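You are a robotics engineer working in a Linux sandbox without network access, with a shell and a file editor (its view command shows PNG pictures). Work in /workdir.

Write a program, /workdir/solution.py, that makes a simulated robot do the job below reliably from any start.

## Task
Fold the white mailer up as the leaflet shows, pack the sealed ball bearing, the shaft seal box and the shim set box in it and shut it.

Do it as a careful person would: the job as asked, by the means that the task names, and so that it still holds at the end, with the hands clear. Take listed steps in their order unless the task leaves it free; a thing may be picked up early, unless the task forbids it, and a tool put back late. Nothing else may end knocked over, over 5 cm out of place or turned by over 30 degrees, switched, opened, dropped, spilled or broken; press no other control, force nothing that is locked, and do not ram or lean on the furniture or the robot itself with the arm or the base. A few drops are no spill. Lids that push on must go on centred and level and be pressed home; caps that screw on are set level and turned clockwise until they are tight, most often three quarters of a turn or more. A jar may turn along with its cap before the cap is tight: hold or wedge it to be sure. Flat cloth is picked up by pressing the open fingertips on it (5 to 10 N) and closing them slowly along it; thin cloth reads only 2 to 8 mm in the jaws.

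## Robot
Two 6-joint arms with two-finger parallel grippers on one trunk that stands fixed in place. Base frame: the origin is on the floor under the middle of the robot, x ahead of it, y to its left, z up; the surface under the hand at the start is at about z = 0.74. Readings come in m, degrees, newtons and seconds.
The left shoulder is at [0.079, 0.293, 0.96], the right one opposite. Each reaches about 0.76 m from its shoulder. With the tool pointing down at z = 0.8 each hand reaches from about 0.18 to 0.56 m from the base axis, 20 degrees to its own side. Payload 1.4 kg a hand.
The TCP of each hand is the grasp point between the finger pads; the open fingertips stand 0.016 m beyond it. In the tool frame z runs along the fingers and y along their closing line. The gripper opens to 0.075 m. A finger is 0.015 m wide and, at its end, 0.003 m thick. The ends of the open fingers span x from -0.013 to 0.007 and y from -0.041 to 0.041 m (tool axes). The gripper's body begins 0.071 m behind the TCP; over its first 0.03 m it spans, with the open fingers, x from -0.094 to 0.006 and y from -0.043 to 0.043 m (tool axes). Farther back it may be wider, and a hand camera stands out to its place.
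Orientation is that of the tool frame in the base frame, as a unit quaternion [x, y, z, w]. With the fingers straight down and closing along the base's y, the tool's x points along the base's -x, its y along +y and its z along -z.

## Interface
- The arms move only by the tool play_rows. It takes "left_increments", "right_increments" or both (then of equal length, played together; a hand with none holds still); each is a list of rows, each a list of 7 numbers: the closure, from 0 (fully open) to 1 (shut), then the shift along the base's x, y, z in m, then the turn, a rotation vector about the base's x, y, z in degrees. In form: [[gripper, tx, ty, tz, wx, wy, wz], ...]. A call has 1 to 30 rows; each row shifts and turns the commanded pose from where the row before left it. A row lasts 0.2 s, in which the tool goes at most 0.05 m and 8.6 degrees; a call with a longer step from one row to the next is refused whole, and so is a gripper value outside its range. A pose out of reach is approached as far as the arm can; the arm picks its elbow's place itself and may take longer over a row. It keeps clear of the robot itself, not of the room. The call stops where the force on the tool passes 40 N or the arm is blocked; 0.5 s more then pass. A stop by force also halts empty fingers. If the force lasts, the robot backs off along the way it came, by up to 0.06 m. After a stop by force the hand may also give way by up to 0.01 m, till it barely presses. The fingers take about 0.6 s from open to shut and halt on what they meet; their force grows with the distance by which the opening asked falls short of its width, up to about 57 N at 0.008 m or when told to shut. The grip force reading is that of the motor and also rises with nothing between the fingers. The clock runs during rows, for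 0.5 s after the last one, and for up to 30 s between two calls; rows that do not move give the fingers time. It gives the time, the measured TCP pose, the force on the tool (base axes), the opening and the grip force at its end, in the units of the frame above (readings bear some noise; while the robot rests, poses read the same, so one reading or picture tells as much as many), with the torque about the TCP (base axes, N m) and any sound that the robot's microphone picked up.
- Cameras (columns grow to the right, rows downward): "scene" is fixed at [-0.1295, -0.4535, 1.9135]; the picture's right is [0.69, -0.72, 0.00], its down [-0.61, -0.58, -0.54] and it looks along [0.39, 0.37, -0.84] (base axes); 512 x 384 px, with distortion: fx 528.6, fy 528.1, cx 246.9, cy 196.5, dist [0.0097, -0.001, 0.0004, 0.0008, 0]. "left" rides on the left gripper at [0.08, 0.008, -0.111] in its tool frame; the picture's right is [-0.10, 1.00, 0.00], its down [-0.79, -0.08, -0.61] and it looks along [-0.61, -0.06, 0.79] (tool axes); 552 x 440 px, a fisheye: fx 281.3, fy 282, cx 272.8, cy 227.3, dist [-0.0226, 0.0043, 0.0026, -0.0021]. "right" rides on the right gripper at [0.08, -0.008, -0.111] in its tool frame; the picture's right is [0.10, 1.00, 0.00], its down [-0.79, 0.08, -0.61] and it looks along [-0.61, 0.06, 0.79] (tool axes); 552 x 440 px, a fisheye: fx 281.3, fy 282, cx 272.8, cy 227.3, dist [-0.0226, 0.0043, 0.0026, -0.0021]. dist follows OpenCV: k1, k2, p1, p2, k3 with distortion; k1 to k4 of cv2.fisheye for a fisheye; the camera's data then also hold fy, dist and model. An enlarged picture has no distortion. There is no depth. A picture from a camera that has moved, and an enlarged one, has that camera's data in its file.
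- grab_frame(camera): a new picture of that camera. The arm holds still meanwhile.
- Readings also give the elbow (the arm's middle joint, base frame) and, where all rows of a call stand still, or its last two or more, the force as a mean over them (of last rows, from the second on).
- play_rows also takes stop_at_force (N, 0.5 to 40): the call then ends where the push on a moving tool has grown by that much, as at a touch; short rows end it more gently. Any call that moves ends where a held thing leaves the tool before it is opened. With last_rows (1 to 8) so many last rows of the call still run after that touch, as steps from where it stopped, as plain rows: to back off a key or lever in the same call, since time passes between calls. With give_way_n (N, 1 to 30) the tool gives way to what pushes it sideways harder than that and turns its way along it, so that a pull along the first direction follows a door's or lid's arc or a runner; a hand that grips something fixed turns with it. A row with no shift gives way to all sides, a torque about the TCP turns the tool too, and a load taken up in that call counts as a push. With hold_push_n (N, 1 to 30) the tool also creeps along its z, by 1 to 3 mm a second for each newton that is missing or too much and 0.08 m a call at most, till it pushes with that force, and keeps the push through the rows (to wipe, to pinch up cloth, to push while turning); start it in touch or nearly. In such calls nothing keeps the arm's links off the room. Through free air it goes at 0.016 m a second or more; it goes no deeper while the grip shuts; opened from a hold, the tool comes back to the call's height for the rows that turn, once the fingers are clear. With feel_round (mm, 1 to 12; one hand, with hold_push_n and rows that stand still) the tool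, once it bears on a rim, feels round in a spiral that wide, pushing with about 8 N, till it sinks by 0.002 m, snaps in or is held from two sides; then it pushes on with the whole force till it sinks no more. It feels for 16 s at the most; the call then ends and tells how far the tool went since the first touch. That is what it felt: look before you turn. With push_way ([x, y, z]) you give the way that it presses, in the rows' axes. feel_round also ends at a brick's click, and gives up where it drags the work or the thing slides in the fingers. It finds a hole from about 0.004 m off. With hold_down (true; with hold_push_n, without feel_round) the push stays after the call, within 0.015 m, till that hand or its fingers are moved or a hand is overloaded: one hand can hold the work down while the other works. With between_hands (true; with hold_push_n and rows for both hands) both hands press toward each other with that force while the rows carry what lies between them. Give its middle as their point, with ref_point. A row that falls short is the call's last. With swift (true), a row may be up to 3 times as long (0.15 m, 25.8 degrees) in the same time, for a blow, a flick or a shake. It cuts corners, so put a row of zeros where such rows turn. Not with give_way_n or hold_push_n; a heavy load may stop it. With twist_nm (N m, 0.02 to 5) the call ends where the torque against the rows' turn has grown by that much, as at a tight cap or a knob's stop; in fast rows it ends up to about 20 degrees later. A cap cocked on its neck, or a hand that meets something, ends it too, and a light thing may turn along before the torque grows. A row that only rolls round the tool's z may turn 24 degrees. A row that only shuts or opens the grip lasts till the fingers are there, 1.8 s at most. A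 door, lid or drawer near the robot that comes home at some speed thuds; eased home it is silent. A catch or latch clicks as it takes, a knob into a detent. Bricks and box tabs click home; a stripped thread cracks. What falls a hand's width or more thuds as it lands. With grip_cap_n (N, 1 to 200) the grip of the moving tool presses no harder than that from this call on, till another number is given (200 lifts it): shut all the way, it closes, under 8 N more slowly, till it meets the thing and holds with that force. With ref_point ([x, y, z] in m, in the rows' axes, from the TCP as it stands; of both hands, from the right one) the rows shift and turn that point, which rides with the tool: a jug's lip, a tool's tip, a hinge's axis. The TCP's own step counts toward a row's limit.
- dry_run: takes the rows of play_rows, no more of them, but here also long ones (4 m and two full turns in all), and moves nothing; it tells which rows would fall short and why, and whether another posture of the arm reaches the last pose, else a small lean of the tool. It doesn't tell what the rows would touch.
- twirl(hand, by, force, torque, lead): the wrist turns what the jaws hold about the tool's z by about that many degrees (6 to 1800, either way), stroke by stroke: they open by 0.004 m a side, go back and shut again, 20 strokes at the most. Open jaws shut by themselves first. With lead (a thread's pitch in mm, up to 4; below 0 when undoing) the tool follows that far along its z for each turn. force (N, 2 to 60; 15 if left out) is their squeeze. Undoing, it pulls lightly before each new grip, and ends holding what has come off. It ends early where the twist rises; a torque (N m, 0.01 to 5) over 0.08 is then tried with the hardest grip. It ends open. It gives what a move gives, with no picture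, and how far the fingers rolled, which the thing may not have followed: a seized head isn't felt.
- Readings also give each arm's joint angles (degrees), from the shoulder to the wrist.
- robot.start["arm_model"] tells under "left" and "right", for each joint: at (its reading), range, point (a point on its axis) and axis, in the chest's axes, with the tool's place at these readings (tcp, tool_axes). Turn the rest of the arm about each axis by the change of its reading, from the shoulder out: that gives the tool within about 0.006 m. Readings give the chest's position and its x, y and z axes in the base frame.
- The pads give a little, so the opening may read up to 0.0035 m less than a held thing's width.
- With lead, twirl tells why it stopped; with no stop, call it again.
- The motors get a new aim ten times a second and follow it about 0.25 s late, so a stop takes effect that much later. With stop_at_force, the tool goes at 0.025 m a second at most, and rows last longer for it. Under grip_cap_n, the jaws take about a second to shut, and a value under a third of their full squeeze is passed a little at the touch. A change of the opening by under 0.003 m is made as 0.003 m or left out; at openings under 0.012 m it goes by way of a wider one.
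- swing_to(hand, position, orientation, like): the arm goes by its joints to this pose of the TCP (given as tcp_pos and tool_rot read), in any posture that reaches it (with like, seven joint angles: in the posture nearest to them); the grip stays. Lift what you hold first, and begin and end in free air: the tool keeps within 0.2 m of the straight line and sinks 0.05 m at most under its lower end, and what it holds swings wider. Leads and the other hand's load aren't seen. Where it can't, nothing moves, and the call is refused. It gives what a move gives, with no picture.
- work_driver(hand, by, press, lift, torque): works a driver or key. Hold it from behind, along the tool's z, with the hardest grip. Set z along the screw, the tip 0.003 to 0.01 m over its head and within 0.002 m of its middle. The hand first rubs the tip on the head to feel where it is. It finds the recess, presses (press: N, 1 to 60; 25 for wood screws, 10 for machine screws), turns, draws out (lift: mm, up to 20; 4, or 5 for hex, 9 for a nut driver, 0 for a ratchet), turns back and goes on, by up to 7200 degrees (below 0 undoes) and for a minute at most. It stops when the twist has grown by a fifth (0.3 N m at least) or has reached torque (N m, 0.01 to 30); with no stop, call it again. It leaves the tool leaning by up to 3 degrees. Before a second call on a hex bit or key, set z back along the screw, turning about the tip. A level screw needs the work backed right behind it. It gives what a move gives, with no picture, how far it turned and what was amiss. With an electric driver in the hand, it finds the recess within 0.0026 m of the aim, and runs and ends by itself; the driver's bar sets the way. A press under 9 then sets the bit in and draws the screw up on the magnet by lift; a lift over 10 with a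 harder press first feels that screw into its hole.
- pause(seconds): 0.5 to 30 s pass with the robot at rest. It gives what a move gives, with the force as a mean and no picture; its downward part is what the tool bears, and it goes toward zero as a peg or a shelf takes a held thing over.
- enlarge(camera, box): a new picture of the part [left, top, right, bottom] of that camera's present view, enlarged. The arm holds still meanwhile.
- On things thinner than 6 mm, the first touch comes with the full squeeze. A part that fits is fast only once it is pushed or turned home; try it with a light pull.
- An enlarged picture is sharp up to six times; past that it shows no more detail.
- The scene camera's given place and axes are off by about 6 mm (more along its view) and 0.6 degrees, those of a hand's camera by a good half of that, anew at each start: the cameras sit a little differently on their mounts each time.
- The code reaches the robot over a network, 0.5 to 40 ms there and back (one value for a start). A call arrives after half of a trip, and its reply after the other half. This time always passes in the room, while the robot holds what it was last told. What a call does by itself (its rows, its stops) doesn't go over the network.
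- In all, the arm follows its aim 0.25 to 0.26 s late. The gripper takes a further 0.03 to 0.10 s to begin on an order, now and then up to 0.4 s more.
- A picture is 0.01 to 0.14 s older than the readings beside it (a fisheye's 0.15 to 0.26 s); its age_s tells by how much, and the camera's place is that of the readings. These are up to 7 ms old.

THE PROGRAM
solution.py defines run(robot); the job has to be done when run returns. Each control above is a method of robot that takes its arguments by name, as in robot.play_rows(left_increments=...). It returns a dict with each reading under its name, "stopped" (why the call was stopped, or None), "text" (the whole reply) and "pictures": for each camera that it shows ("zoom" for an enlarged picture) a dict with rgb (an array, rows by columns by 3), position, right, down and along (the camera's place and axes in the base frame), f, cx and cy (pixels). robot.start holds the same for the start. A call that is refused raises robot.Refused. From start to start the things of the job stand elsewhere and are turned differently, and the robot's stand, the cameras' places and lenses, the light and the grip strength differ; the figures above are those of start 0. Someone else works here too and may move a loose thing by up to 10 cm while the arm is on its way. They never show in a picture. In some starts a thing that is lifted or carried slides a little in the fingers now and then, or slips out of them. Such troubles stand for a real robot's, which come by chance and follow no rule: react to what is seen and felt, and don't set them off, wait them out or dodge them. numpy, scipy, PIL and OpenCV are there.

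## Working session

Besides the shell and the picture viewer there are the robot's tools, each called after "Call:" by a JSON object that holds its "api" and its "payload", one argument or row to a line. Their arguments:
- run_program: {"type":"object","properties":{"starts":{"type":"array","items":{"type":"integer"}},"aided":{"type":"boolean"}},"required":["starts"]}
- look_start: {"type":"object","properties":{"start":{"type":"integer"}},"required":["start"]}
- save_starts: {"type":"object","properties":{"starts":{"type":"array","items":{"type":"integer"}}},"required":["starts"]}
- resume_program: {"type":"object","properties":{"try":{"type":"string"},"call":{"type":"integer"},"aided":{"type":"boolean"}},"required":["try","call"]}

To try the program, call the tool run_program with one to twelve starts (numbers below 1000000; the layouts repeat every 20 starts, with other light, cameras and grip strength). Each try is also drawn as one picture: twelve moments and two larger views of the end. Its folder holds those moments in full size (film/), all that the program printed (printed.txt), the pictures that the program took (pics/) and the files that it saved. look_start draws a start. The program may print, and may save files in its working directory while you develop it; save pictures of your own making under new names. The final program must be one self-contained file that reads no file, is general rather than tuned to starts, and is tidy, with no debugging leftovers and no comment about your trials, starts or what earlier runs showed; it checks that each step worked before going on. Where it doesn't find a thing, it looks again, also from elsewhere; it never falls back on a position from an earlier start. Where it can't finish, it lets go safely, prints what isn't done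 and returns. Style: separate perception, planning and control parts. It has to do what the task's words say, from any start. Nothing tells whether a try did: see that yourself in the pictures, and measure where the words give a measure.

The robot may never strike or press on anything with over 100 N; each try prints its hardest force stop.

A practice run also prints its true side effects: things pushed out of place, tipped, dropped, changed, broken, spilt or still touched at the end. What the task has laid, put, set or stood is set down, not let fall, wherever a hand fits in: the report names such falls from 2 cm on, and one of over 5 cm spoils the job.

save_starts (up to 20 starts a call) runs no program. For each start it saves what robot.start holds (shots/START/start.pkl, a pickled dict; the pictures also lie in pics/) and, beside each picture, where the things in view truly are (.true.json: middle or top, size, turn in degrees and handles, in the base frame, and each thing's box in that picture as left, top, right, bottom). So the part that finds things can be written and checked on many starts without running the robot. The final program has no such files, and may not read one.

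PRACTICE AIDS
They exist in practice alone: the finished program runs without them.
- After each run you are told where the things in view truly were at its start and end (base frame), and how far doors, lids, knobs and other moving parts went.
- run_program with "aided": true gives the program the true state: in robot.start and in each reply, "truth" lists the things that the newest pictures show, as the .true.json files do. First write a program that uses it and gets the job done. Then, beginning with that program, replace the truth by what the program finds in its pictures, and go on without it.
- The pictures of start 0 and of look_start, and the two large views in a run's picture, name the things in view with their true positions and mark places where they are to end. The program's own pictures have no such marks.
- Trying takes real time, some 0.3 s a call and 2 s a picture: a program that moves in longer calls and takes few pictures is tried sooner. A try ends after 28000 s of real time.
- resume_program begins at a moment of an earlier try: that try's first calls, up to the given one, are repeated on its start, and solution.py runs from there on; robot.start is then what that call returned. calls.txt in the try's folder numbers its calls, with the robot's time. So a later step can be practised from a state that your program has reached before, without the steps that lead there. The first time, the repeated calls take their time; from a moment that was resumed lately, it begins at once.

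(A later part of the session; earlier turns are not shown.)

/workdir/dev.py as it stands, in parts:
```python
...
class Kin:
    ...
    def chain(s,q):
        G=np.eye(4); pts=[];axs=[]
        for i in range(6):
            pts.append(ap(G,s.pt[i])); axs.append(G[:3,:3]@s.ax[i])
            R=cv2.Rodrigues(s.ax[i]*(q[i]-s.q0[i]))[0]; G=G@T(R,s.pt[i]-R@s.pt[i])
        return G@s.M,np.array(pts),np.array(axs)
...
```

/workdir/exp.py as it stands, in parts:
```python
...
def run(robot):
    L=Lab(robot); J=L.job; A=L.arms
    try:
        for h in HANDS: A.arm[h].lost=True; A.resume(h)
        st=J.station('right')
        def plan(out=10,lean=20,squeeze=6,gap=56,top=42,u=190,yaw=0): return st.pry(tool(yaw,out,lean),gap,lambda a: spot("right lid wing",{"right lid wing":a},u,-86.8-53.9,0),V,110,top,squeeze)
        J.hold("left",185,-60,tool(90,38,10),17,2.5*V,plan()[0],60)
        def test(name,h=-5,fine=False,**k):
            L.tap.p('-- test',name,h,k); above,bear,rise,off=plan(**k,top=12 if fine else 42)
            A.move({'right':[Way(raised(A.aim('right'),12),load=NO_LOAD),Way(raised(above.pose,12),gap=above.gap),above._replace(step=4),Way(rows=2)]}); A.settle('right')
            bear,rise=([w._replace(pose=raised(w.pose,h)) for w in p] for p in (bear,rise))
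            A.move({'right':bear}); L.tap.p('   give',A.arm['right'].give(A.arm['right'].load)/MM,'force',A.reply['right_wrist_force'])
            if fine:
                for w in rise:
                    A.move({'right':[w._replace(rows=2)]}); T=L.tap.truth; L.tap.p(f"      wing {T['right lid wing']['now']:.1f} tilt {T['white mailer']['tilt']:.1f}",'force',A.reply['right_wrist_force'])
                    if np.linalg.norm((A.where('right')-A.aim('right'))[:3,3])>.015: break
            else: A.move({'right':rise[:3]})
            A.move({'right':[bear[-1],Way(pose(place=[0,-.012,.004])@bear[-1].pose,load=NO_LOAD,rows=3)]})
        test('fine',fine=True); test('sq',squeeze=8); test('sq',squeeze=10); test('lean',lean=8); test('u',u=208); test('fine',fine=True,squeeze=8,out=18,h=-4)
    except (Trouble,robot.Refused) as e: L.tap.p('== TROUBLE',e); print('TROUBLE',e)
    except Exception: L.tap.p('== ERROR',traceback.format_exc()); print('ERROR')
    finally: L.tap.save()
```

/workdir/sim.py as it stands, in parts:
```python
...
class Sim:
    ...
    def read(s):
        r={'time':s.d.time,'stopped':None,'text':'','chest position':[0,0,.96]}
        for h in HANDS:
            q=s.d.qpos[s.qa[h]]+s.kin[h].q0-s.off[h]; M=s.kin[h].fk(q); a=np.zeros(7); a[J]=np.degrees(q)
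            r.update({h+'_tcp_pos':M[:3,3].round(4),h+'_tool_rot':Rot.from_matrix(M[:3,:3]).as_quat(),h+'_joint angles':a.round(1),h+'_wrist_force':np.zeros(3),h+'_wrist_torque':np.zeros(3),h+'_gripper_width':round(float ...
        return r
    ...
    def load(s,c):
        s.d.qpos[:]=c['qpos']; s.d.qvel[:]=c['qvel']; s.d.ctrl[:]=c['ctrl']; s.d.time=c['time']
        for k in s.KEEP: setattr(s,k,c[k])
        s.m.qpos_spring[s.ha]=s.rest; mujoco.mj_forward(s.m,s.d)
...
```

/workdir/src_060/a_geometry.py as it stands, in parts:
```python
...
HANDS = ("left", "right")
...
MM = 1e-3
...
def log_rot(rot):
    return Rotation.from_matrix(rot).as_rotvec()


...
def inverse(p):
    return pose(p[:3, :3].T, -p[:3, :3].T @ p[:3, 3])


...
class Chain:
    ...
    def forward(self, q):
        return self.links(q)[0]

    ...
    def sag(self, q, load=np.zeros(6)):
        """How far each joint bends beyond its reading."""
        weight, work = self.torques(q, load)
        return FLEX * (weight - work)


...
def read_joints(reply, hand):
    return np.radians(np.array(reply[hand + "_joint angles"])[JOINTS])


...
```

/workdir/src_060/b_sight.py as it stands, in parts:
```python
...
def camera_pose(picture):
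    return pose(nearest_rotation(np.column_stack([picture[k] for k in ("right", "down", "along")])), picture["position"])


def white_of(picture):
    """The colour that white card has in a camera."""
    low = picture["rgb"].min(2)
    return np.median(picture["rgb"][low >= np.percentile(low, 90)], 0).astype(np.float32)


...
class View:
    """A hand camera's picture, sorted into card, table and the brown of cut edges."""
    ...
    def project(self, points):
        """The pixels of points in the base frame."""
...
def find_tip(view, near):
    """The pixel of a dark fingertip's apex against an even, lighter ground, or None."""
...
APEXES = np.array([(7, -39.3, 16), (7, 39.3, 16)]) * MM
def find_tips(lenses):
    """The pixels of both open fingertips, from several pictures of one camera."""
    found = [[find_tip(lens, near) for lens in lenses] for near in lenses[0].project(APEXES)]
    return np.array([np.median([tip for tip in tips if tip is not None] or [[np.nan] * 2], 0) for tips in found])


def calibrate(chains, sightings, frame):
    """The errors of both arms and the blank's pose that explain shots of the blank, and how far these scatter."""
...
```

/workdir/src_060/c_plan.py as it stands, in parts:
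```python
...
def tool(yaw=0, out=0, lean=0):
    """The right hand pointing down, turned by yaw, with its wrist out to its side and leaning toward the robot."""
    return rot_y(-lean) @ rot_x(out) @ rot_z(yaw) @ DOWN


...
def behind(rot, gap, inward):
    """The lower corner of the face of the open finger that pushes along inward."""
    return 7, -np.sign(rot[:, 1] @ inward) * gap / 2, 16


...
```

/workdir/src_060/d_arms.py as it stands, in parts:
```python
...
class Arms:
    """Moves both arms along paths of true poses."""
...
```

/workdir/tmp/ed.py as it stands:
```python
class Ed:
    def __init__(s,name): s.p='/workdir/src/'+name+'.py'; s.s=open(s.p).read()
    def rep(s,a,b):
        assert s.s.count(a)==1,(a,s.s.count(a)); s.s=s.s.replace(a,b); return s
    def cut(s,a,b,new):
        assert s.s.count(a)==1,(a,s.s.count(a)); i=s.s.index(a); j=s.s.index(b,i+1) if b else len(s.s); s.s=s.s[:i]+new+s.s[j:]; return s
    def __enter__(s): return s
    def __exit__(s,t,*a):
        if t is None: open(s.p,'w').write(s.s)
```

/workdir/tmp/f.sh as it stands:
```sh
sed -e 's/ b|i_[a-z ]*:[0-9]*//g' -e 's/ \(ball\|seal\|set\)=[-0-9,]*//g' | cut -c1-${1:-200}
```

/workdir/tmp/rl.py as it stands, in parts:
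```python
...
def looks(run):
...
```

View /workdir/tmp/a.png

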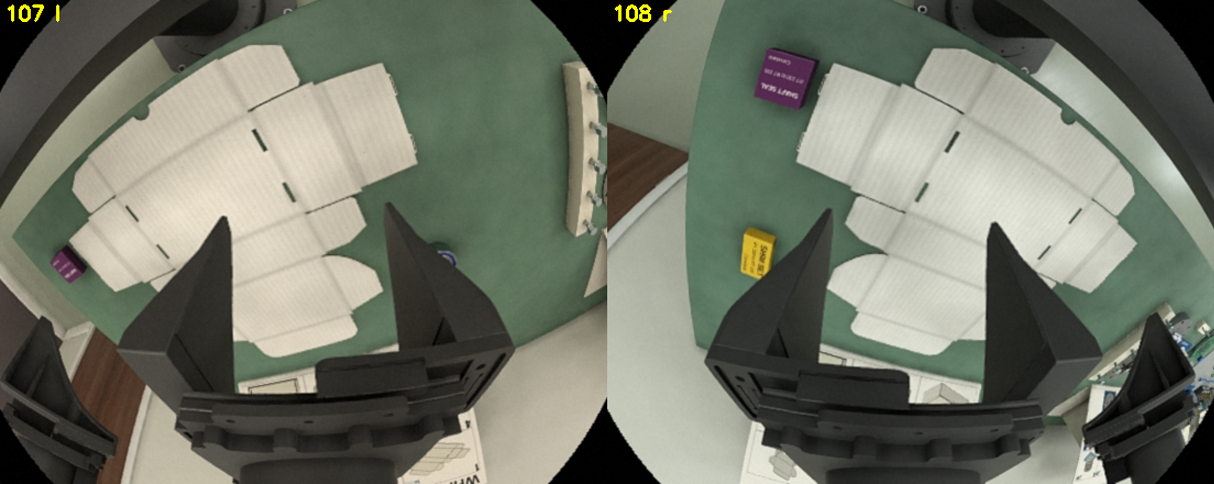

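```bash
cd /workdir && sed -n '/^class Errors/,/^Part = /p' src/a_geometry.py | head -50; cat > tmp/c1.py <<'E'
import sys; sys.path.insert(0,'/workdir')
from lab import *
import re
np.set_printoptions(precision=1,suppress=True,linewidth=170,floatmode='fixed')
def shots(run):
    st,log=pickle.load(open(run+'/log.pkl','rb')); A=Arms(type('R',(),dict(start=st))); W={}; S=[]
    for l in [l for l in log if l[0]=='pic'][:16]:
        h=l[1]; arm=A.arm[h]; q=read_joints(l[4],h); W.setdefault(h,white_of(l[2]))
        S.append(Shot(h,q,arm.chain.sag(q),View(l[2],inverse(arm.chain.forward(q))@camera_pose(l[2]),W[h])))
    return A,S
if __name__=='__main__':
  for run in sorted(glob.glob('/workdir/runs/0[56][057]_start*')):
    if run[-11:-8] in('050',) or '050' in run: continue
    txt=open(run+'/log.txt').read(); m=re.findall(r'drag:\d+ l\(\S+\) e\(\S+,(\S+)\) w\d+ r\(\S+\) e\(\S+,(\S+)\)',txt)
    lk=pickle.load(open(run+'/looks.pkl','rb'))
    if not lk: continue
    er=lk[0][3]; A,S=shots(run); out=run[-11:]
    for i,h in enumerate(HANDS):
        L=[s.lens for s in S if s.hand==h]; found=[[find_tip(l,n) for l in L] for n in L[0].project(APEXES)]
        c=er[h].camera; out+=f' | {h[0]} ez {np.mean([int(x[i]) for x in m]) if m else 9:+.1f} tips {[sum(t is not None for t in f) for f in found]} cam {c[:3,3]/MM} {np.degrees(log_rot(c[:3,:3]))}'
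    print(out)
E
python3 tmp/c1.py
```

```text
class Errors:
    """How an arm truly differs from its readings: at its joints, its foot, its tool and its camera (degrees, mm)."""

    DOUBT = np.array([0.7, 0.7, 0.7, 2.5, 2.5, 2.5] + [10, 10, 5, 0.3, 1] + [1, 1, 2] + [2.5] * 3 + [0.35] * 3)

    def __init__(self, chain, x=0 * DOUBT):
        self.chain = chain
        self.joints = np.radians(x[:6])
        self.foot = pose(exp_rot(np.radians([*x[9:11], 0])), chain.points[0] + x[6:9] * MM) @ pose(place=-chain.points[0])
        self.tool = pose(place=x[11:14] * MM)
        self.camera = pose(exp_rot(np.radians(x[17:])), x[14:17] * MM)

    def true_pose(self, q, sag):
        return self.foot @ self.chain.forward(q + self.joints + sag) @ self.tool

    def joints_for(self, goal, near, sag):
        q, miss = self.chain.solve(inverse(self.foot) @ goal @ inverse(self.tool), near + self.joints + sag)
        return q - self.joints - sag, miss


def read_pose(reply, hand):
    return pose(Rotation.from_quat(reply[hand + "_tool_rot"]).as_matrix(), reply[hand + "_tcp_pos"])


def read_joints(reply, hand):
    return np.radians(np.array(reply[hand + "_joint angles"])[JOINTS])


# ---- The mailer: its panels as they lie in the flat blank (mm)

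CARD = 2.6
Panel = namedtuple("Panel", "parent hinge axis outline")


def mirrored(outline):
    return [(u, -v) for u, v in outline][::-1]


def make_panels():
    ear = [(64.6, 94.8), (122, 94.8), (120.1, 127.5), (106, 152.3), (69, 152.3), (64.6, 148.2)]
    wing = [(127.2, 86.8), (237.4, 86.8), (218.3, 140.7), (176.6, 140.7), (161.8, 132), (150.8, 124.2),
            (139.6, 114.2), (132.6, 105.2), (128.4, 96.2)]
    front = [(-61.5, 95), (-124.2, 95), (-124.2, 11.5), (-119, 10.2), (-115, 6.4), (-113.3, 0.5)]
    tuck = [(300.6, 60.6), (298.8, 69.2), (293.8, 76.6), (286.6, 81.2), (278.4, 82.7), (244, 82.7)]
    panels = {
        "floor": Panel(None, None, None, [(-61.5, -98.3), (61.5, -98.3), (61.5, 98.3), (-61.5, 98.3)]),
        "front wall": Panel("floor", (-61.5, 0), (0, 1), front + mirrored(front)),
        "back wall": Panel("floor", (61.5, 0), (0, -1), [(61.5, -95), (124.8, -95), (124.8, 95), (61.5, 95)]),
        "lid": Panel("back wall", (124.8, 0), (0, -1), [(124.8, -87.3), (244, -87.3), (244, 87.3), (124.8, 87.3)]),
        "tuck": Panel("lid", (244, 0), (0, -1), tuck + mirrored(tuck)),
055_start13 | l ez -0.5 tips [5, 3] cam [ 0.3 -5.6 -3.4] [0.3 0.2 0.1] | r ez +1.0 tips [8, 8] cam [-1.0  1.8 -1.8] [-0.1 -0.0 -0.2]
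055_start14 | l ez +0.7 tips [6, 5] cam [ 1.1  2.8 -5.9] [-0.0 -0.1 -0.1] | r ez +0.0 tips [6, 6] cam [ 0.5 -1.7  1.2] [-0.2  0.4  0.1]
/055_start3 | l ez +0.4 tips [7, 8] cam [-4.4  1.7  4.5] [-0.2 -0.0 -0.2] | r ez -0.5 tips [6, 6] cam [-0.2 -1.9  2.8] [-0.1  0.3 -0.2]
/055_start7 | l ez +0.2 tips [3, 6] cam [ 1.7  3.1 -2.3] [0.2 0.2 0.1] | r ez +0.2 tips [5, 4] cam [-1.0 -3.4 -3.4] [ 0.4  0.2 -0.1]
057_start24 | l ez +1.5 tips [6, 4] cam [ 2.5 -0.4 -0.0] [ 0.0  0.1 -0.3] | r ez +0.7 tips [5, 6] cam [ 0.7 -4.5 -1.6] [ 0.1  0.1 -0.1]
057_start26 | l ez -0.2 tips [5, 4] cam [ 0.0 -1.5 10.8] [ 0.1 -0.1  0.1] | r ez +0.2 tips [4, 6] cam [-0.3  0.5 -0.4] [-0.1 -0.2 -0.1]
057_start28 | l ez +0.7 tips [4, 4] cam [ -0.5  -0.9 -11.9] [-0.2  0.2  0.2] | r ez +0.8 tips [6, 7] cam [0.2 1.3 3.5] [-0.0 -0.2  0.0]
057_start30 | l ez +0.9 tips [4, 6] cam [ 3.4  0.8 -3.4] [ 0.2  0.1 -0.3] | r ez +0.2 tips [4, 7] cam [-1.8 -1.9 11.4] [-0.0  0.1  0.1]
057_start31 | l ez +0.0 tips [3, 7] cam [0.8 1.1 0.1] [-0.3  0.0  0.1] | r ez +0.0 tips [4, 5] cam [0.6 2.3 3.6] [-0.2  0.1 -0.0]
057_start32 | l ez +0.7 tips [7, 5] cam [ 2.9 -2.3 -0.2] [-0.2  0.0 -0.1] | r ez +0.0 tips [4, 8] cam [-0.5 -2.7 -4.2] [-0.3 -0.1  0.1]
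057_start34 | l ez -0.5 tips [5, 5] cam [ 4.4 -2.7  4.9] [0.3 0.3 0.1] | r ez +1.0 tips [8, 7] cam [ 1.5  0.7 -8.3] [-0.2  0.2 -0.1]
057_start35 | l ez +0.5 tips [5, 5] cam [4.4 3.6 0.3] [0.0 0.1 0.1] | r ez +0.7 tips [4, 5] cam [ 0.6 -1.8  8.1] [ 0.0  0.1 -0.1]
057_start37 | l ez +1.1 tips [5, 6] cam [-0.9  1.2 -0.9] [0.1 0.0 0.1] | r ez +0.6 tips [5, 4] cam [ 2.1 -2.6 -0.9] [ 0.1  0.1 -0.1]
057_start39 | l ez +0.5 tips [5, 5] cam [0.2 1.9 3.8] [-0.2  0.1 -0.0] | r ez +0.3 tips [6, 7] cam [1.3 2.2 1.2] [ 0.1 -0.0 -0.2]
057_start40 | l ez +0.8 tips [5, 5] cam [ 2.8 -3.3 -1.6] [ 0.4  0.0 -0.4] | r ez -0.5 tips [7, 5] cam [0.2 0.8 1.1] [-0.2  0.1 -0.0]
060_start24 | l ez +1.2 tips [8, 4] cam [ 2.9 -0.1 -0.2] [ 0.0  0.1 -0.3] | r ez +0.2 tips [5, 6] cam [ 0.2 -3.7 -1.5] [ 0.1  0.0 -0.1]
060_start29 | l ez +1.0 tips [5, 2] cam [-0.9  0.6  3.0] [ 0.0 -0.2 -0.1] | r ez -4.8 tips [2, 8] cam [-6.5  0.3  1.6] [-0.0  0.7 -1.0]
060_start34 | l ez -0.5 tips [5, 5] cam [ 4.7 -2.3  5.2] [0.3 0.3 0.0] | r ez +0.8 tips [7, 7] cam [ 1.3  0.6 -8.1] [-0.2  0.2 -0.1]
060_start37 | l ez +1.0 tips [5, 6] cam [-0.7  1.4 -1.0] [ 0.1 -0.0  0.1] | r ez +0.7 tips [5, 4] cam [ 1.7 -2.5 -1.0] [ 0.1  0.0 -0.1]
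060_start41 | l ez +0.0 tips [4, 4] cam [ 4.3 -3.1 -6.2] [ 0.1  0.3 -0.1] | r ez +0.8 tips [5, 5] cam [ 1.0 -1.3 -4.3] [ 0.2 -0.0 -0.2]
060_start42 | l ez +1.0 tips [5, 5] cam [3.3 0.5 0.5] [0.3 0.4 0.1] | r ez -0.5 tips [2, 7] cam [-0.9 -2.6  5.3] [-0.2 -0.2 -0.2]
060_start43 | l ez +1.2 tips [6, 5] cam [ 1.2 -1.2 -4.8] [ 0.4 -0.1 -0.1] | r ez -0.8 tips [5, 6] cam [-0.2 -2.9  5.1] [-0.0  0.1 -0.0]
060_start45 | l ez +1.0 tips [7, 4] cam [-0.5  2.6 -4.4] [-0.0  0.2  0.2] | r ez -0.2 tips [5, 5] cam [ 0.5 -1.6 -0.8] [-0.4  0.0 -0.5]
060_start47 | l ez -0.8 tips [3, 6] cam [ 2.6 -3.4 -0.7] [0.2 0.1 0.0] | r ez -0.3 tips [4, 4] cam [-1.3 -2.1 12.3] [-0.2  0.0 -0.1]
060_start53 | l ez -0.3 tips [5, 4] cam [0.9 0.4 0.4] [-0.1  0.3  0.1] | r ez +0.5 tips [7, 8] cam [-4.5 -0.3  3.3] [ 0.1 -0.1 -0.1]
060_start56 | l ez +0.6 tips [7, 6] cam [-2.4 -1.0 -1.7] [0.2 0.1 0.2] | r ez +1.2 tips [4, 6] cam [ 2.3 -2.4 -1.5] [-0.1  0.1 -0.0]
060_start58 | l ez +0.7 tips [6, 6] cam [-1.4 -5.2 -0.4] [-0.0  0.2  0.2] | r ez -0.3 tips [5, 8] cam [-0.7  2.3  3.9] [-0.1  0.0  0.2]
```

```bash
cd /workdir && cat > tmp/c2.py <<'E'
import sys; sys.path.insert(0,'/workdir/tmp')
from c1 import *
rows=[]
for run,h in (('060_start29','right'),('060_start29','left'),('060_start42','right')):
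    A,S=shots('/workdir/runs/'+run); L=[s.lens for s in S if s.hand==h]
    for n in L[0].project(APEXES):
        x0,y0=np.round(n).astype(int)-16; ims=[]; F=[find_tip(l,n) for l in L]; print(run,h,n,[None if f is None else tuple((f-n).round(1)) for f in F])
        C=[l.colour[y0:y0+36,x0:x0+33] for l in L]
        for c,f in zip(C+[np.max(C,0),np.percentile(C,75,0)],F+[None,None]):
            im=cv2.resize(np.clip(c**.7*230,0,255).astype(np.uint8),None,fx=4,fy=4,interpolation=cv2.INTER_CUBIC)
            if f is not None: cv2.circle(im,tuple(int(v) for v in (f-[x0,y0])*4+1.5),3,(255,0,0),1)
            ims.append(im)
        rows.append(np.hstack(ims))
cv2.imwrite('/workdir/tmp/a.png',np.vstack(rows)[...,::-1])
E
python3 tmp/c2.py | sed 's/np.float64//g'
```

```text
060_start29 right [198.7 185.6] [None, None, ((1.8), (3.4)), ((15.2), (-10.3)), None, None, None, None]
060_start29 right [343.9 197.8] [((8.5), (3.4)), ((8.3), (3.4)), ((8.3), (3.4)), ((8.3), (3.7)), ((8.4), (3.4)), ((8.5), (3.4)), ((8.5), (3.4)), ((8.5), (3.4))]
060_start29 left [200.6 198.4] [((1.8), (-2.4)), None, ((1.9), (-2.4)), None, ((1.8), (-2.4)), None, ((1.7), (-2.4)), ((1.8), (-2.4))]
060_start29 left [348.3 185.8] [None, None, None, ((4.9), (-2.3)), ((5.2), (-2.3)), None, None, None]
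060_start42 right [197.8 183.9] [None, None, None, None, None, None, ((0.7), (3.1)), ((0.7), (3.1))]
060_start42 right [342.9 196.1] [((6.3), (4.1)), ((6.5), (3.9)), ((6.0), (4.4)), ((6.7), (4.4)), None, ((6.3), (3.9)), ((6.4), (3.9)), ((6.2), (4.1))]
```

View /workdir/tmp/a.png

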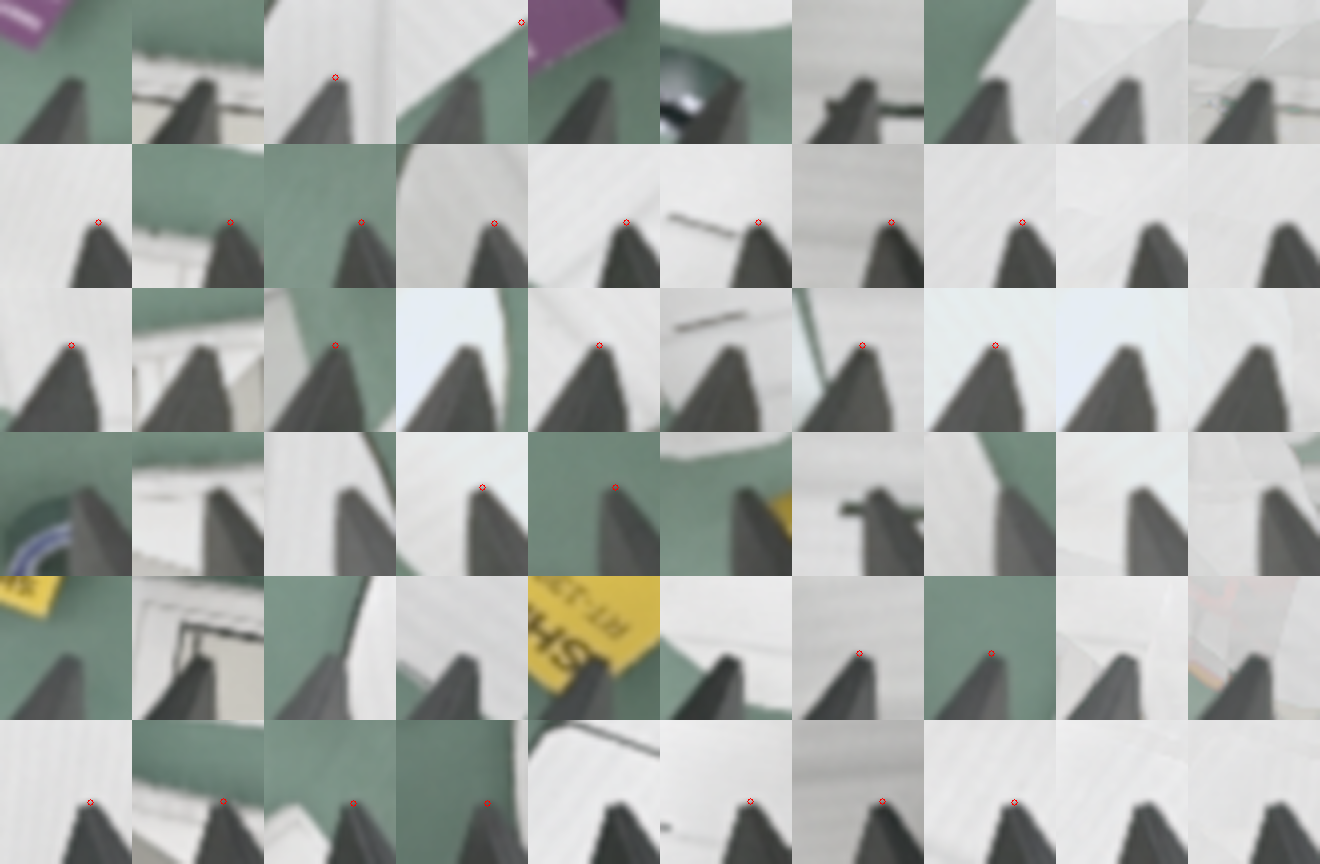

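```bash
cd /workdir && cat > tmp/c3.py <<'E'
import sys; sys.path.insert(0,'/workdir/tmp')
from c1 import *
def new_tip(image, near):
    left, top = np.round(near).astype(int) - [20, 18]
    patch = cv2.resize(image[top:top + 40, left:left + 41], None, fx=4, fy=4, interpolation=cv2.INTER_CUBIC)
    ground, finger = np.median(patch[:24]), np.percentile(patch, 2)
    labels = cv2.connectedComponents((patch < (ground + finger) / 2).astype(np.uint8))[1]
    if ground < 1.5 * finger or not labels[-1].any(): return None
    rows, columns = np.nonzero(labels == np.bincount(labels[-1][labels[-1] > 0]).argmax())
    apex = np.array([columns[rows < rows.min() + 12].mean(), rows.min() - 0.5])
    slim = np.ptp(columns[rows < rows.min() + 24]) < 48
    return (apex - 1.5) / 4 + [left, top] if slim and rows.min() > 8 else None
D=[];O=[]
for run in sorted(glob.glob('/workdir/runs/0[56][0357]_start*')):
    if '050' in run or '063' in run: continue
    A,S=shots(run)
    for h in HANDS:
        L=[s.lens for s in S if s.hand==h]; old=find_tips(L); im=np.max([l.colour[...,1] for l in L],0); N=L[0].project(APEXES)
        for o,n in zip(old,N):
            t=new_tip(im,n)
            if t is None or not abs(t-o).max()<.6: print(run[-11:],h,None if t is None else t-o)
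            else: D.append(t-o); O.append(t-n)
np.set_printoptions(precision=2); print(len(D),np.mean(D,0),np.std(D,0),np.min(O,0),np.max(O,0))
E
python3 tmp/c3.py
```

```text
053_start16 left None
057_start37 right [ 0.2 -1.0]
060_start29 right [-6.7  6.6]
060_start37 right [ 0.2 -1.0]
060_start56 left None
123 [ 0.00 -0.03] [0.07 0.13] [-13.69  -7.67] [10.64 13.95]
```

```bash
cd /workdir && python3 - <<'E'
import sys; sys.path.insert(0,'tmp')
from ed import Ed
with Ed('b_sight') as e:
    e.cut('def find_tip(view, near):','# A picture from a hand:','''def find_tip(image, near):
    """The pixel of a dark fingertip's apex against a lighter ground, or None."""
    left, top = np.round(near).astype(int) - [20, 18]
    patch = cv2.resize(image[top:top + 40, left:left + 41], None, fx=4, fy=4, interpolation=cv2.INTER_CUBIC)
    ground, finger = np.percentile(patch[:24], 20), np.percentile(patch, 2)
    labels = cv2.connectedComponents((patch < (ground + finger) / 2).astype(np.uint8))[1]
    if ground < 1.5 * finger or not labels[-1].any():
        return None
    rows, columns = np.nonzero(labels == np.bincount(labels[-1][labels[-1] > 0]).argmax())
    apex = np.array([columns[rows < rows.min() + 12].mean(), rows.min() - 0.5])
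    slim = np.ptp(columns[rows < rows.min() + 24]) < 48
    return (apex - 1.5) / 4 + [left, top] if slim and rows.min() > 8 else None


''')
    e.cut('def find_tips(lenses):','def calibrate(','''def find_tips(lenses):
    """The pixels of both open fingertips on which the pictures of one camera, and the lightest of their pixels, agree best."""
    images, tips = [lens.colour[..., 1] for lens in lenses], []
    for near in lenses[0].project(APEXES):
        found = [tip for image in [np.max(images, 0), *images] if (tip := find_tip(image, near)) is not None]
        alike = max(([other for other in found if abs(other - tip).max() < 0.7] for tip in found), key=len, default=[])
        tips.append(np.median(alike, 0) if len(alike) > 1 else [np.nan] * 2)
    return np.array(tips)


''')
E
sed -n '/def cut/,/def __exit/p' tmp/ed.py; sed -n '/^def find_tip(/,/^def calibrate/p' src/b_sight.py | grep -n "^def\|^#"; cat > tmp/c3.py <<'E'
import sys; sys.path.insert(0,'/workdir/tmp')
from c1 import *
G=dict(globals()); exec(open('/workdir/src_060/b_sight.py').read(),G)
D=[];C=[]
for run in sorted(glob.glob('/workdir/runs/0[56][0357]_start*')):
    if '050' in run or '063' in run: continue
    A,S=shots(run)
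    for h in HANDS:
        L=[s.lens for s in S if s.hand==h]; d=find_tips(L)-G['find_tips'](L)
        if not abs(d).max()<.5: print(run[-11:],h,d.ravel())
        else: D+=list(d)
np.set_printoptions(precision=2); print(len(D),np.mean(D,0),np.std(D,0))
E
python3 tmp/c3.py; python3 --version
python3 - <<'E'
s=open('/workdir/exp.py').read()
a=s.index("        test('fine',fine=True)"); b=s.index("    except (Trouble")
open('/workdir/exp.py','w').write(s[:a]+"        test('yaw',yaw=-6); test('yaw',yaw=6); test('yaw',yaw=-12); test('yaw',yaw=12); test('yaw',yaw=-3); test('lean',lean=32); test('lean',lean=0); test('lean',lean=-10)\n"+s[b:])
E
```

```text
    def cut(s,a,b,new):
        assert s.s.count(a)==1,(a,s.s.count(a)); i=s.s.index(a); j=s.s.index(b,i+1) if b else len(s.s); s.s=s.s[:i]+new+s.s[j:]; return s
    def __enter__(s): return s
    def __exit__(s,t,*a):
1:def find_tip(image, near):
15:# A picture from a hand: the arm's joints and their sag, and the view placed in the tool's frame.
20:def find_tips(lenses):
30:def calibrate(chains, sightings, frame):
060_start29 right [-6.7  6.8  0.0  0.0]
126 [-0.00  0.01] [0.03 0.08]
Python 3.13.15
```

Call:
{"api": "resume_program", "payload": {
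  "try": "060_start29",
  "call": 87,
  "aided": true
}}

```text
start 29: the program ran to its end; ended at 247 s after 51 calls; force stops 0; side effects: kit mailer lid is still touched; picture: runs/064_start29/film.png
truly, at the start (base frame, m): white mailer middle [0.321, 0.035, 0.741], turned -93.0 degrees; sealed ball bearing middle [0.525, 0.222, 0.75], turned -56.0 degrees; white mailer inside top [0.325, 0.035, 0.743], turned -93.0 degrees; shaft seal box middle [0.441, -0.243, 0.749], turned -121.0 degrees; shim set box middle [0.575, -0.214, 0.748], turned -51.0 degrees; white mailer left outer wall middle [0.328, 0.165, 0.741], turned to 0.0 degrees (shut 90.0, open 0.0); white mailer right inner wall middle [0.31, -0.163, 0.741], turned to 0.0 degrees (shut 90.0, open 0.0); white mailer left wall top middle [0.33, 0.2, 0.741], turned to 0.0 degrees (shut 90.0, open 0.0); white mailer left front ear middle [0.236, 0.163, 0.741], turned to -0.0 degrees (shut 90.0, open 0.0); white mailer right wall top middle [0.312, -0.129, 0.741], turned to 0.0 degrees (shut 90.0, open 0.0); white mailer front wall middle [0.228, 0.04, 0.741], turned to 0.0 degrees (shut 90.0, open 0.0); white mailer left back ear middle [0.419, 0.153, 0.741], turned to 0.0 degrees (shut 90.0, open 0.0); white mailer right back ear middle [0.406, -0.092, 0.741], turned to 0.0 degrees (shut 90.0, open 0.0); white mailer back wall middle [0.414, 0.03, 0.741], turned to -0.0 degrees (shut 90.0, open 0.0); white mailer left inner wall middle [0.332, 0.234, 0.741], turned to 0.0 degrees (shut 90.0, open 0.0); white mailer right outer wall middle [0.314, -0.094, 0.741], turned to 0.0 degrees (shut 90.0, open 0.0)
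truly, at the end (base frame, m): white mailer middle [0.328, 0.001, 0.742], turned -90.0 degrees; sealed ball bearing middle [0.525, 0.222, 0.75], turned -56.0 degrees; white mailer inside top [0.332, 0.001, 0.743], turned -90.0 degrees; shaft seal box middle [0.301, -0.266, 0.749], turned -88.0 degrees; shim set box middle [0.53, -0.244, 0.748], turned 2.0 degrees; white mailer right lid wing middle [0.514, -0.109, 0.741], turned to -0.0 degrees (shut 90.0, open 0.0); white mailer left lid wing middle [0.514, 0.112, 0.742], turned to 0.1 degrees (shut 90.0, open 0.0); white mailer lid middle [0.513, 0.001, 0.741], turned to 0.0 degrees (shut 90.0, open 0.0); white mailer right back ear middle [0.42, -0.121, 0.742], turned to 0.0 degrees (shut 90.0, open 0.0); white mailer left back ear middle [0.42, 0.124, 0.742], turned to 0.0 degrees (shut 90.0, open 0.0); white mailer back wall middle [0.422, 0.001, 0.741], turned to -0.0 degrees (shut 90.0, open 0.0); white mailer tuck flap middle [0.601, 0.002, 0.742], turned to 0.0 degrees (shut 90.0, open 0.0); white mailer right outer wall middle [0.329, -0.129, 0.742], turned to -0.0 degrees (shut 90.0, open 0.0); white mailer right wall top middle [0.329, -0.164, 0.742], turned to 0.1 degrees (shut 90.0, open 0.0); white mailer left outer wall middle [0.328, 0.131, 0.742], turned to 0.0 degrees (shut 90.0, open 0.0); white mailer right inner wall middle [0.329, -0.198, 0.742], turned to -0.0 degrees (shut 90.0, open 0.0)
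truly, parts that move: white mailer left outer wall turns from 90 (shut) to 0 (open) degrees: 0 at the start, 0 to 0 on the way, 0 at the end; white mailer right inner wall turns from 90 (shut) to 0 (open) degrees: 0 at the start, 0 to 0 on the way, -0 at the end; white mailer left wall top turns from 90 (shut) to 0 (open) degrees: 0 at the start, 0 to 0 on the way, -0 at the end; white mailer left front ear turns from 90 (shut) to 0 (open) degrees: -0 at the start, -0 to -0 on the way, 0 at the end; white mailer right wall top turns from 90 (shut) to 0 (open) degrees: 0 at the start, 0 to 0.1 on the way, 0.1 at the end; white mailer front wall turns from 90 (shut) to 0 (open) degrees: 0 at the start, 0 to 0 on the way, 0 at the end; white mailer left back ear turns from 90 (shut) to 0 (open) degrees: 0 at the start, 0 to 0 on the way, 0 at the end; white mailer right back ear turns from 90 (shut) to 0 (open) degrees: 0 at the start, 0 to 0 on the way, 0 at the end
```

```bash
cd /workdir && cat runs/064_start29/log.txt | grep -v "test:12 \|test:20 \|give" | sh tmp/f.sh 120
```

```text
[90] travel l(186,57,19) e(-1,2,0) w0 r(194,-118,16) e(0,-0,1) w57 box=328,1,1,y0,t0
[92] hold l(187,51,9) e(-0,-4,2) w0 
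-- test yaw -5 {'yaw': -6}
[95] test:14 r(191,-111,4) e(-6,3,1) w57 
[96] test:19 r(191,-110,12) e(-6,3,-2) w57 RLW=8
-- test yaw -5 {'yaw': 6}
[101] test:14 r(192,-80,11) e(1,33,9) w57 
[102] test:19 r(201,-68,34) e(10,44,22) w57 
-- test yaw -5 {'yaw': -12}
[108] test:14 r(194,-111,5) e(-5,4,1) w57 
[109] test:19 r(194,-111,16) e(-5,3,0) w57 RLW=11
-- test yaw -5 {'yaw': 12}
[112] test:14 r(189,-78,8) e(0,35,7) w57 
[113] test:19 r(200,-67,31) e(12,44,20) w57 
-- test yaw -5 {'yaw': -3}
[117] test:14 r(194,-110,4) e(-1,3,1) w57 
[118] test:19 r(194,-109,14) e(-1,3,-0) w57 RLW=10
-- test lean -5 {'lean': 32}
[124] test:14 r(193,-110,4) e(1,3,1) w57 
[125] test:19 r(196,-71,34) e(4,41,20) w57 
-- test lean -5 {'lean': 0}
[129] test:14 r(194,-109,8) e(-2,4,8) w57 RLW=7
[130] test:19 r(193,-108,15) e(-3,4,3) w57 RLW=13
-- test lean -5 {'lean': -10}
[136] test:14 r(146,-95,30) e(-2,37,3) w57  REACH {'right': (0.066, [17, 78, 27, 86, 77, 15])}
[137] test:19 r(172,-72,10) e(-11,44,0) w57  REACH {'right': (0.057, [16, 77, 27, 86, 76, 15])}
```

```bash
cd /workdir
python3 - <<'E'
import sys; sys.path.insert(0,'tmp')
from ed import Ed
with Ed('c_plan') as e:
    e.rep('rot, hinge, width = tool(0, 10, 20), (190, -86.8), 53.9','rot, hinge, width = tool(-7, 10, 20), (192, -86.8), 53.9')
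    e.rep('{"right lid wing": angle}, 190, -86.8 - width, 0)','{"right lid wing": angle}, hinge[0], hinge[1] - width, 0)')
    e.rep('self.pry(tool(0, 10, 8), 56','self.pry(tool(-6, 10, 8), 56')
    e.rep('rot, turn = tool(90, 8, lean), effort','rot, turn = tool(95, 8, lean), effort')
    e.rep("""    # ---- Prying a flat panel up by the friction of a fingertip on its edge, then swinging it from behind
""","""    # ---- Prying a flat panel up by the friction of a fingertip on its edge, then swinging it from behind.
    #      The tool is turned a little, so that the fingertip's lowest corner meets the edge first.
""")
E
cat tmp/roll.py; for s in 24 42 56 43 53; do echo "### $s"; awk '/== fold the left ears/{f=1;print} /== fold the left wall/{f=0} f' runs/060_start$s/log.txt | grep -v "travel\|pry\|hold\|LOOK" | head -23 | sed 's/ box=.*//' | sh tmp/f.sh 110; done
```

```text
import re,glob,sys
def rolls(d):
    L=open(d+'/log.txt').read().split('\n'); st={}; S=None; out=[]
    for l in L:
        for k,v in re.findall(r'\b([LR](?:IW|WT|OW|BE|FE)|BW|FW)=(-?\d+)(?![/\d])',l): st[k]=int(v)
        if l.startswith('-- fold the') and 'wall' in l and ('left' in l or 'right' in l): S=l[12].upper(); out.append([d.split('start')[1]+l[12]]); live=True; prev=None
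        if S is None or not live: continue
        m=re.match(r'\[(\d+)\] (\w+):(\d+)( x[\d.]+[-+]\d+)? ([lr])\((-?\d+),(-?\d+),(-?\d+)\) e\((.*?)\) w([\d.]+)',l)
        if m and m[2] in('stroke','drop_card') or l.startswith('=='): live=False; continue
        if m and m[2] in('roll_side','turn_down') and m[1]!=prev and st.get(S+'OW',0)>60:
            prev=m[1]; e=m[9].replace('-0','0').split(',')
            out[-1].append(f"{st[S+'OW']},{st.get(S+'WT',0)},{st.get(S+'IW',0)}"+(f"({abs(int(m[7]))},{m[8]} e{e[2]})" if m[5].upper()==S else f"[BW{st['BW']} FW{st['FW']}]"))
    return out
for a in sys.argv[1:]:
    r,s=a.split(':')
    for o in rolls(f'/workdir/runs/{r}_start{s[:-1]}'):
        if o[0][-1]==s[-1]: print(' '.join(o))
### 24
== fold the left ears: call 234 t=422 BW=70 FW=86 LBE=82 LFE=84 L=-62 RBE=83 RFE=83 RLW=44
== fold the left ears: call 234 t=422 BW=70 FW=86 LBE=82 LFE=84 L=-62 RBE=83 RFE=83 RLW=44
-- fold the left wall
[255] roll_side:346 l(-10,219,8) e(-2,0,-1) w0 
[256] roll_side:347 x1.0+0 l(-8,202,39) e(0,-1,1) w0 LIW=4 LOW=10 LWT=29
[257] roll_side:347 x1.0-1 l(-8,181,66) e(0,-0,0) w0 LIW=6 LOW=22 LWT=36
[258] roll_side:347 x1.0-1 l(-8,161,82) e(-1,1,-2) w15 LOW=39 LWT=38
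[259] roll_side:347 x1.0+1 l(-9,132,90) e(-3,-0,-1) w38 FW=85 LOW=61
[260] roll_side:347 x1.0+0 l(-8,100,85) e(-3,-2,1) w62 LBE=85 LFE=88 LIW=8 LOW=80 LWT=41
[261] roll_side:347 x1.0-1 l(-7,83,70) e(-3,-2,1) w74 LBE=89 LIW=12 LOW=86 LWT=51
[262] roll_side:347 x1.0-1 l(-7,76,56) e(-2,-1,1) w74 LBE=91 LIW=28 LWT=53
[266] turn_down:368 r(26,-97,43) e(-2,1,-1) w2.0 LBE=89 LIW=35 LWT=55
[267] turn_down:370 x1.0+0 l(-7,74,40) e(-1,1,-3) w64.4 LIW=39 LWT=70
[268] turn_down:370 x0.9-1 l(-8,74,34) e(-1,1,-2) w55.4 LIW=46 LWT=78
[269] turn_down:370 x0.9-1 l(-7,77,26) e(0,0,0) w43.3 LIW=67 LWT=74
[270] turn_down:370 x0.9-1 l(-7,81,18) e(0,-0,-1) w37.1 LIW=79 LOW=88
  NOTE 271 ['stopped in row 8 (left hand): the held thing left the tool; the commanded pose is now the measure
[272] turn_down:370 l(-8,93,11) e(-0,-2,-2) w9.2 LFE=90 LIW=111 LOW=90 LWT=69
[272] turn_down:370 l(-8,93,11) e(-0,-2,-2) w9.2 
[273] stroke:381 l(-10,94,33) e(-2,-1,-5) w20.4 g1 LIW=101 LWT=64
[274] stroke:382 l(-12,96,35) e(-4,1,-3) w9.4 g4 LIW=112 LWT=68
[275] stroke:383 l(-9,96,16) e(-1,1,4) w9.9 g7
[276] stroke:381 l(-11,94,40) e(-3,-1,-4) w18.7 g2 LIW=104 LWT=61 RBE=81
### 42
== fold the left ears: call 224 t=406 BW=74 FW=86 LBE=84 LFE=84 L=-60 RBE=84 RFE=84 RLW=45
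== fold the left ears: call 224 t=406 BW=74 FW=86 LBE=84 LFE=84 L=-60 RBE=84 RFE=84 RLW=45
-- fold the left wall
[242] roll_side:346 l(-11,219,8) e(-3,-0,-1) w0 
[243] roll_side:347 x1.0+0 l(-8,202,40) e(-0,-2,2) w0 LIW=3 LOW=12 LWT=27
[244] roll_side:347 x0.9-1 l(-10,181,65) e(-1,-0,-1) w0 LIW=5 LOW=23 LWT=35
[245] roll_side:347 x1.0-0 l(-9,160,83) e(-2,0,-2) w15 LOW=41 LWT=38
[246] roll_side:347 x1.0+0 l(-11,132,90) e(-5,0,-1) w39 FW=85 LOW=62
[247] roll_side:347 x1.0+0 l(-11,99,85) e(-6,-3,1) w63 LBE=86 LFE=88 LIW=8 LOW=81 LWT=40
[248] roll_side:347 x1.0-1 l(-10,82,70) e(-6,-2,1) w74 LBE=92 LIW=11 LOW=88 LWT=48
[249] roll_side:347 x1.0-1 l(-10,76,57) e(-5,-2,2) w74 LBE=97 LIW=18 LWT=59
[252] turn_down:368 r(22,-100,43) e(-6,-2,-0) w2.0 LBE=90 LWT=64 RBE=81
[253] turn_down:370 x1.0+0 l(-8,74,40) e(-3,0,-3) w64.6 LIW=22 LOW=86 LWT=85
[254] turn_down:370 x0.9-1 l(-9,74,36) e(-2,-0,0) w53.2 LIW=38
[255] turn_down:370 x0.9-1 l(-8,76,27) e(-1,-1,2) w43.0 LIW=57 LWT=83
[256] turn_down:370 x1.0+0 l(-9,79,18) e(-1,-3,-0) w36.2 LIW=63 LOW=89 LWT=89
  NOTE 257 ['stopped in row 8 (left hand): the held thing left the tool; the commanded pose is now the measure
[258] turn_down:370 l(-7,92,14) e(1,-3,2) w9.2 LFE=90 LIW=110 LWT=70 RBE=83
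[258] turn_down:370 l(-7,92,14) e(1,-3,2) w9.2 
[259] stroke:381 l(-9,93,35) e(-1,-2,-3) w20.4 g1 LIW=96 LWT=68 RBE=81
  NOTE 260 ['stopped in row 2 (left hand): the held thing left the tool; the commanded pose is now the measure
[261] stroke:382 l(-11,96,36) e(-3,1,-2) w9.3 g4 LIW=111
[261] stroke:382 l(-11,96,36) e(-3,1,-2) w9.3 g4 
### 56
== fold the left ears: call 227 t=422 BW=74 FW=86 LBE=83 LFE=84 L=-64 RBE=83 RFE=84 RLW=44
== fold the left ears: call 227 t=422 BW=74 FW=86 LBE=83 LFE=84 L=-64 RBE=83 RFE=84 RLW=44
-- fold the left wall
[248] roll_side:346 l(-8,217,7) e(-0,-2,-2) w0 
[249] roll_side:347 x1.0+0 l(-5,201,39) e(3,-2,1) w0 LIW=3 LOW=13 LWT=26
[250] roll_side:347 x0.9-1 l(-5,181,64) e(4,-0,-2) w0 LIW=6 LOW=23 LWT=34
[251] roll_side:347 x1.0+0 l(-5,159,84) e(3,-0,-1) w15 LOW=43
[252] roll_side:347 x1.0+0 l(-7,132,91) e(-1,-0,-0) w39 LOW=64
[253] roll_side:347 x1.0+0 l(-10,99,84) e(-5,-4,-0) w63 LBE=87 LFE=88 LIW=8 LOW=82 LWT=39
[254] roll_side:347 x1.0-2 l(-9,83,68) e(-5,-2,-2) w74 LBE=96 LFE=90 LIW=11 LOW=90 LWT=46
[255] roll_side:347 x0.9-3 l(-9,77,53) e(-4,-1,-4) w74 LBE=100 LIW=18 LWT=60
[260] turn_down:368 r(23,-99,42) e(-6,-1,-1) w1.9 LBE=90 LWT=64 RBE=81
[261] turn_down:370 x1.0+0 l(-6,72,41) e(-0,-1,-2) w65.0 LIW=33 LWT=71
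[262] turn_down:370 x0.9-1 l(-5,72,34) e(1,-1,-2) w54.0 LIW=51
[263] turn_down:370 x0.9-1 l(-6,75,24) e(2,-2,-2) w44.5 LIW=69
[264] turn_down:370 x0.9-1 l(-6,79,17) e(1,-2,-2) w34.6 LIW=82 LWT=73 RBE=83
  NOTE 265 ['stopped in row 8 (left hand): the held thing left the tool; the commanded pose is now the measure
[266] turn_down:370 l(-10,93,6) e(-2,-2,-6) w9.1 LIW=111 LWT=69
[266] turn_down:370 l(-10,93,6) e(-2,-2,-6) w9.1 
[267] stroke:381 l(-8,96,36) e(0,1,-2) w20.1 g2 LIW=102 LWT=62 RBE=81
[268] stroke:382 l(-9,98,37) e(-1,3,-1) w9.5 g4 LIW=114 LWT=66
[269] stroke:383 l(-9,97,15) e(-1,2,3) w10.3 g8
[270] stroke:381 l(-9,95,41) e(-1,0,-3) w19.8 g2 LIW=104 LWT=59
### 43
== fold the left ears: call 233 t=435 BW=71 FW=85 LBE=83 LFE=84 L=-61 RBE=83 RFE=83 RLW=41
== fold the left ears: call 233 t=435 BW=71 FW=85 LBE=83 LFE=84 L=-61 RBE=83 RFE=83 RLW=41
-- fold the left wall
[251] roll_side:346 l(-13,217,8) e(-5,-2,-1) w0 
[252] roll_side:347 x1.0+0 l(-10,200,40) e(-2,-4,2) w0 LIW=4 LOW=11 LWT=30
[253] roll_side:347 x0.9-2 l(-11,179,65) e(-3,-3,0) w0 LIW=6 LOW=23 LWT=38
[254] roll_side:347 x0.9-2 l(-10,160,81) e(-2,-1,-2) w14 LOW=40
[255] roll_side:347 x1.0-1 l(-10,131,90) e(-4,-2,-1) w39 LOW=62
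[256] roll_side:347 x0.9-1 l(-9,100,86) e(-4,-4,1) w63 LBE=86 LFE=88 LOW=82
[257] roll_side:347 x0.9-2 l(-9,82,71) e(-5,-4,1) w74 LBE=91 LIW=12 LOW=87 LWT=50
[258] roll_side:347 x0.9-2 l(-9,74,58) e(-5,-4,2) w74 LBE=96 LIW=21 LOW=89 LWT=55
[262] turn_down:368 r(25,-100,45) e(-3,-1,1) w1.9 LBE=90 LWT=58 RBE=81
[263] turn_down:370 x1.0+0 l(-6,73,40) e(-1,-0,-3) w64.5 LFE=90 LWT=82
[264] turn_down:370 x0.9-1 l(-7,71,35) e(-1,-2,-0) w55.6 LIW=26 LWT=91
[265] turn_down:370 x0.9-1 l(-9,75,26) e(-1,-2,1) w46.2 LIW=40 LWT=98 RBE=83
[266] turn_down:370 x1.0-0 l(-9,77,18) e(-1,-5,-0) w36.2 LIW=54
  NOTE 267 ['stopped in row 8 (left hand): the held thing left the tool; the commanded pose is now the measure
[268] turn_down:370 l(-8,90,15) e(0,-5,3) w9.2 LIW=110 LWT=70
[268] turn_down:370 l(-8,90,15) e(0,-5,3) w9.2 
[269] stroke:381 l(-9,95,38) e(-1,-0,-0) w20.0 g0 LIW=105 LWT=74
[270] stroke:382 l(-9,95,39) e(-1,-0,1) w13.0 g0 LIW=101 LWT=78
  NOTE 271 ['heard: click, click'] [('heard', 'click, click')]
[271] stroke:383 l(-9,95,11) e(-1,0,-1) w8.9 g27 FW=88 LIW=99 LWT=81
### 53
== fold the left ears: call 227 t=419 BW=69 FW=87 LBE=83 LFE=84 L=-63 RBE=84 RFE=84 RLW=42
== fold the left ears: call 227 t=419 BW=69 FW=87 LBE=83 LFE=84 L=-63 RBE=84 RFE=84 RLW=42
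-- fold the left wall
[246] roll_side:346 l(-12,219,7) e(-4,-0,-2) w0 
[247] roll_side:347 x1.0+0 l(-11,202,39) e(-3,-1,1) w0 LIW=3 LOW=12 LWT=26
[248] roll_side:347 x1.0-1 l(-11,180,66) e(-2,-1,-0) w0 LIW=7 LOW=22 LWT=36
[249] roll_side:347 x1.0-1 l(-11,160,83) e(-3,-0,-1) w15 LOW=41
[250] roll_side:347 x1.0+0 l(-12,132,90) e(-5,-1,-1) w39 LFE=86 LOW=62
[251] roll_side:347 x1.0-0 l(-12,100,85) e(-7,-2,1) w63 LBE=86 LFE=88 LOW=81
[252] roll_side:347 x1.0-1 l(-12,83,70) e(-8,-1,0) w74 LBE=95 LFE=90 LIW=11 LOW=90 LWT=44
[253] roll_side:347 x1.0-1 l(-12,76,56) e(-8,-2,0) w74 LBE=98 LIW=25 LWT=50
[257] turn_down:368 r(25,-99,43) e(-4,-1,-1) w2.1 LBE=90 LIW=30 LWT=54 RBE=82
[258] turn_down:370 x1.0+0 l(-11,74,40) e(-6,1,-3) w64.8 LWT=73
[259] turn_down:370 x0.9-1 l(-11,73,35) e(-5,-1,-1) w54.9 LWT=89
[260] turn_down:370 x0.9-1 l(-12,76,26) e(-4,-1,0) w45.2 LIW=39 LWT=98
[261] turn_down:370 x0.9-1 l(-12,78,19) e(-4,-3,-0) w36.5 LIW=52
  NOTE 262 ['stopped in row 8 (left hand): the held thing left the tool; the commanded pose is now the measure
[263] turn_down:370 l(-10,91,14) e(-2,-4,2) w9.1 LIW=110 LWT=70 RBE=84
[263] turn_down:370 l(-10,91,14) e(-2,-4,2) w9.1 
[264] stroke:381 l(-10,96,37) e(-2,1,-1) w20.1 g0
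  NOTE 265 ['stopped in row 7 (left hand): the held thing left the tool; the commanded pose is now the measure
[266] stroke:382 l(-10,96,37) e(-2,1,-1) w12.9 g0 ROW=1
[266] stroke:382 l(-10,96,37) e(-2,1,-1) w12.9 g0 
```

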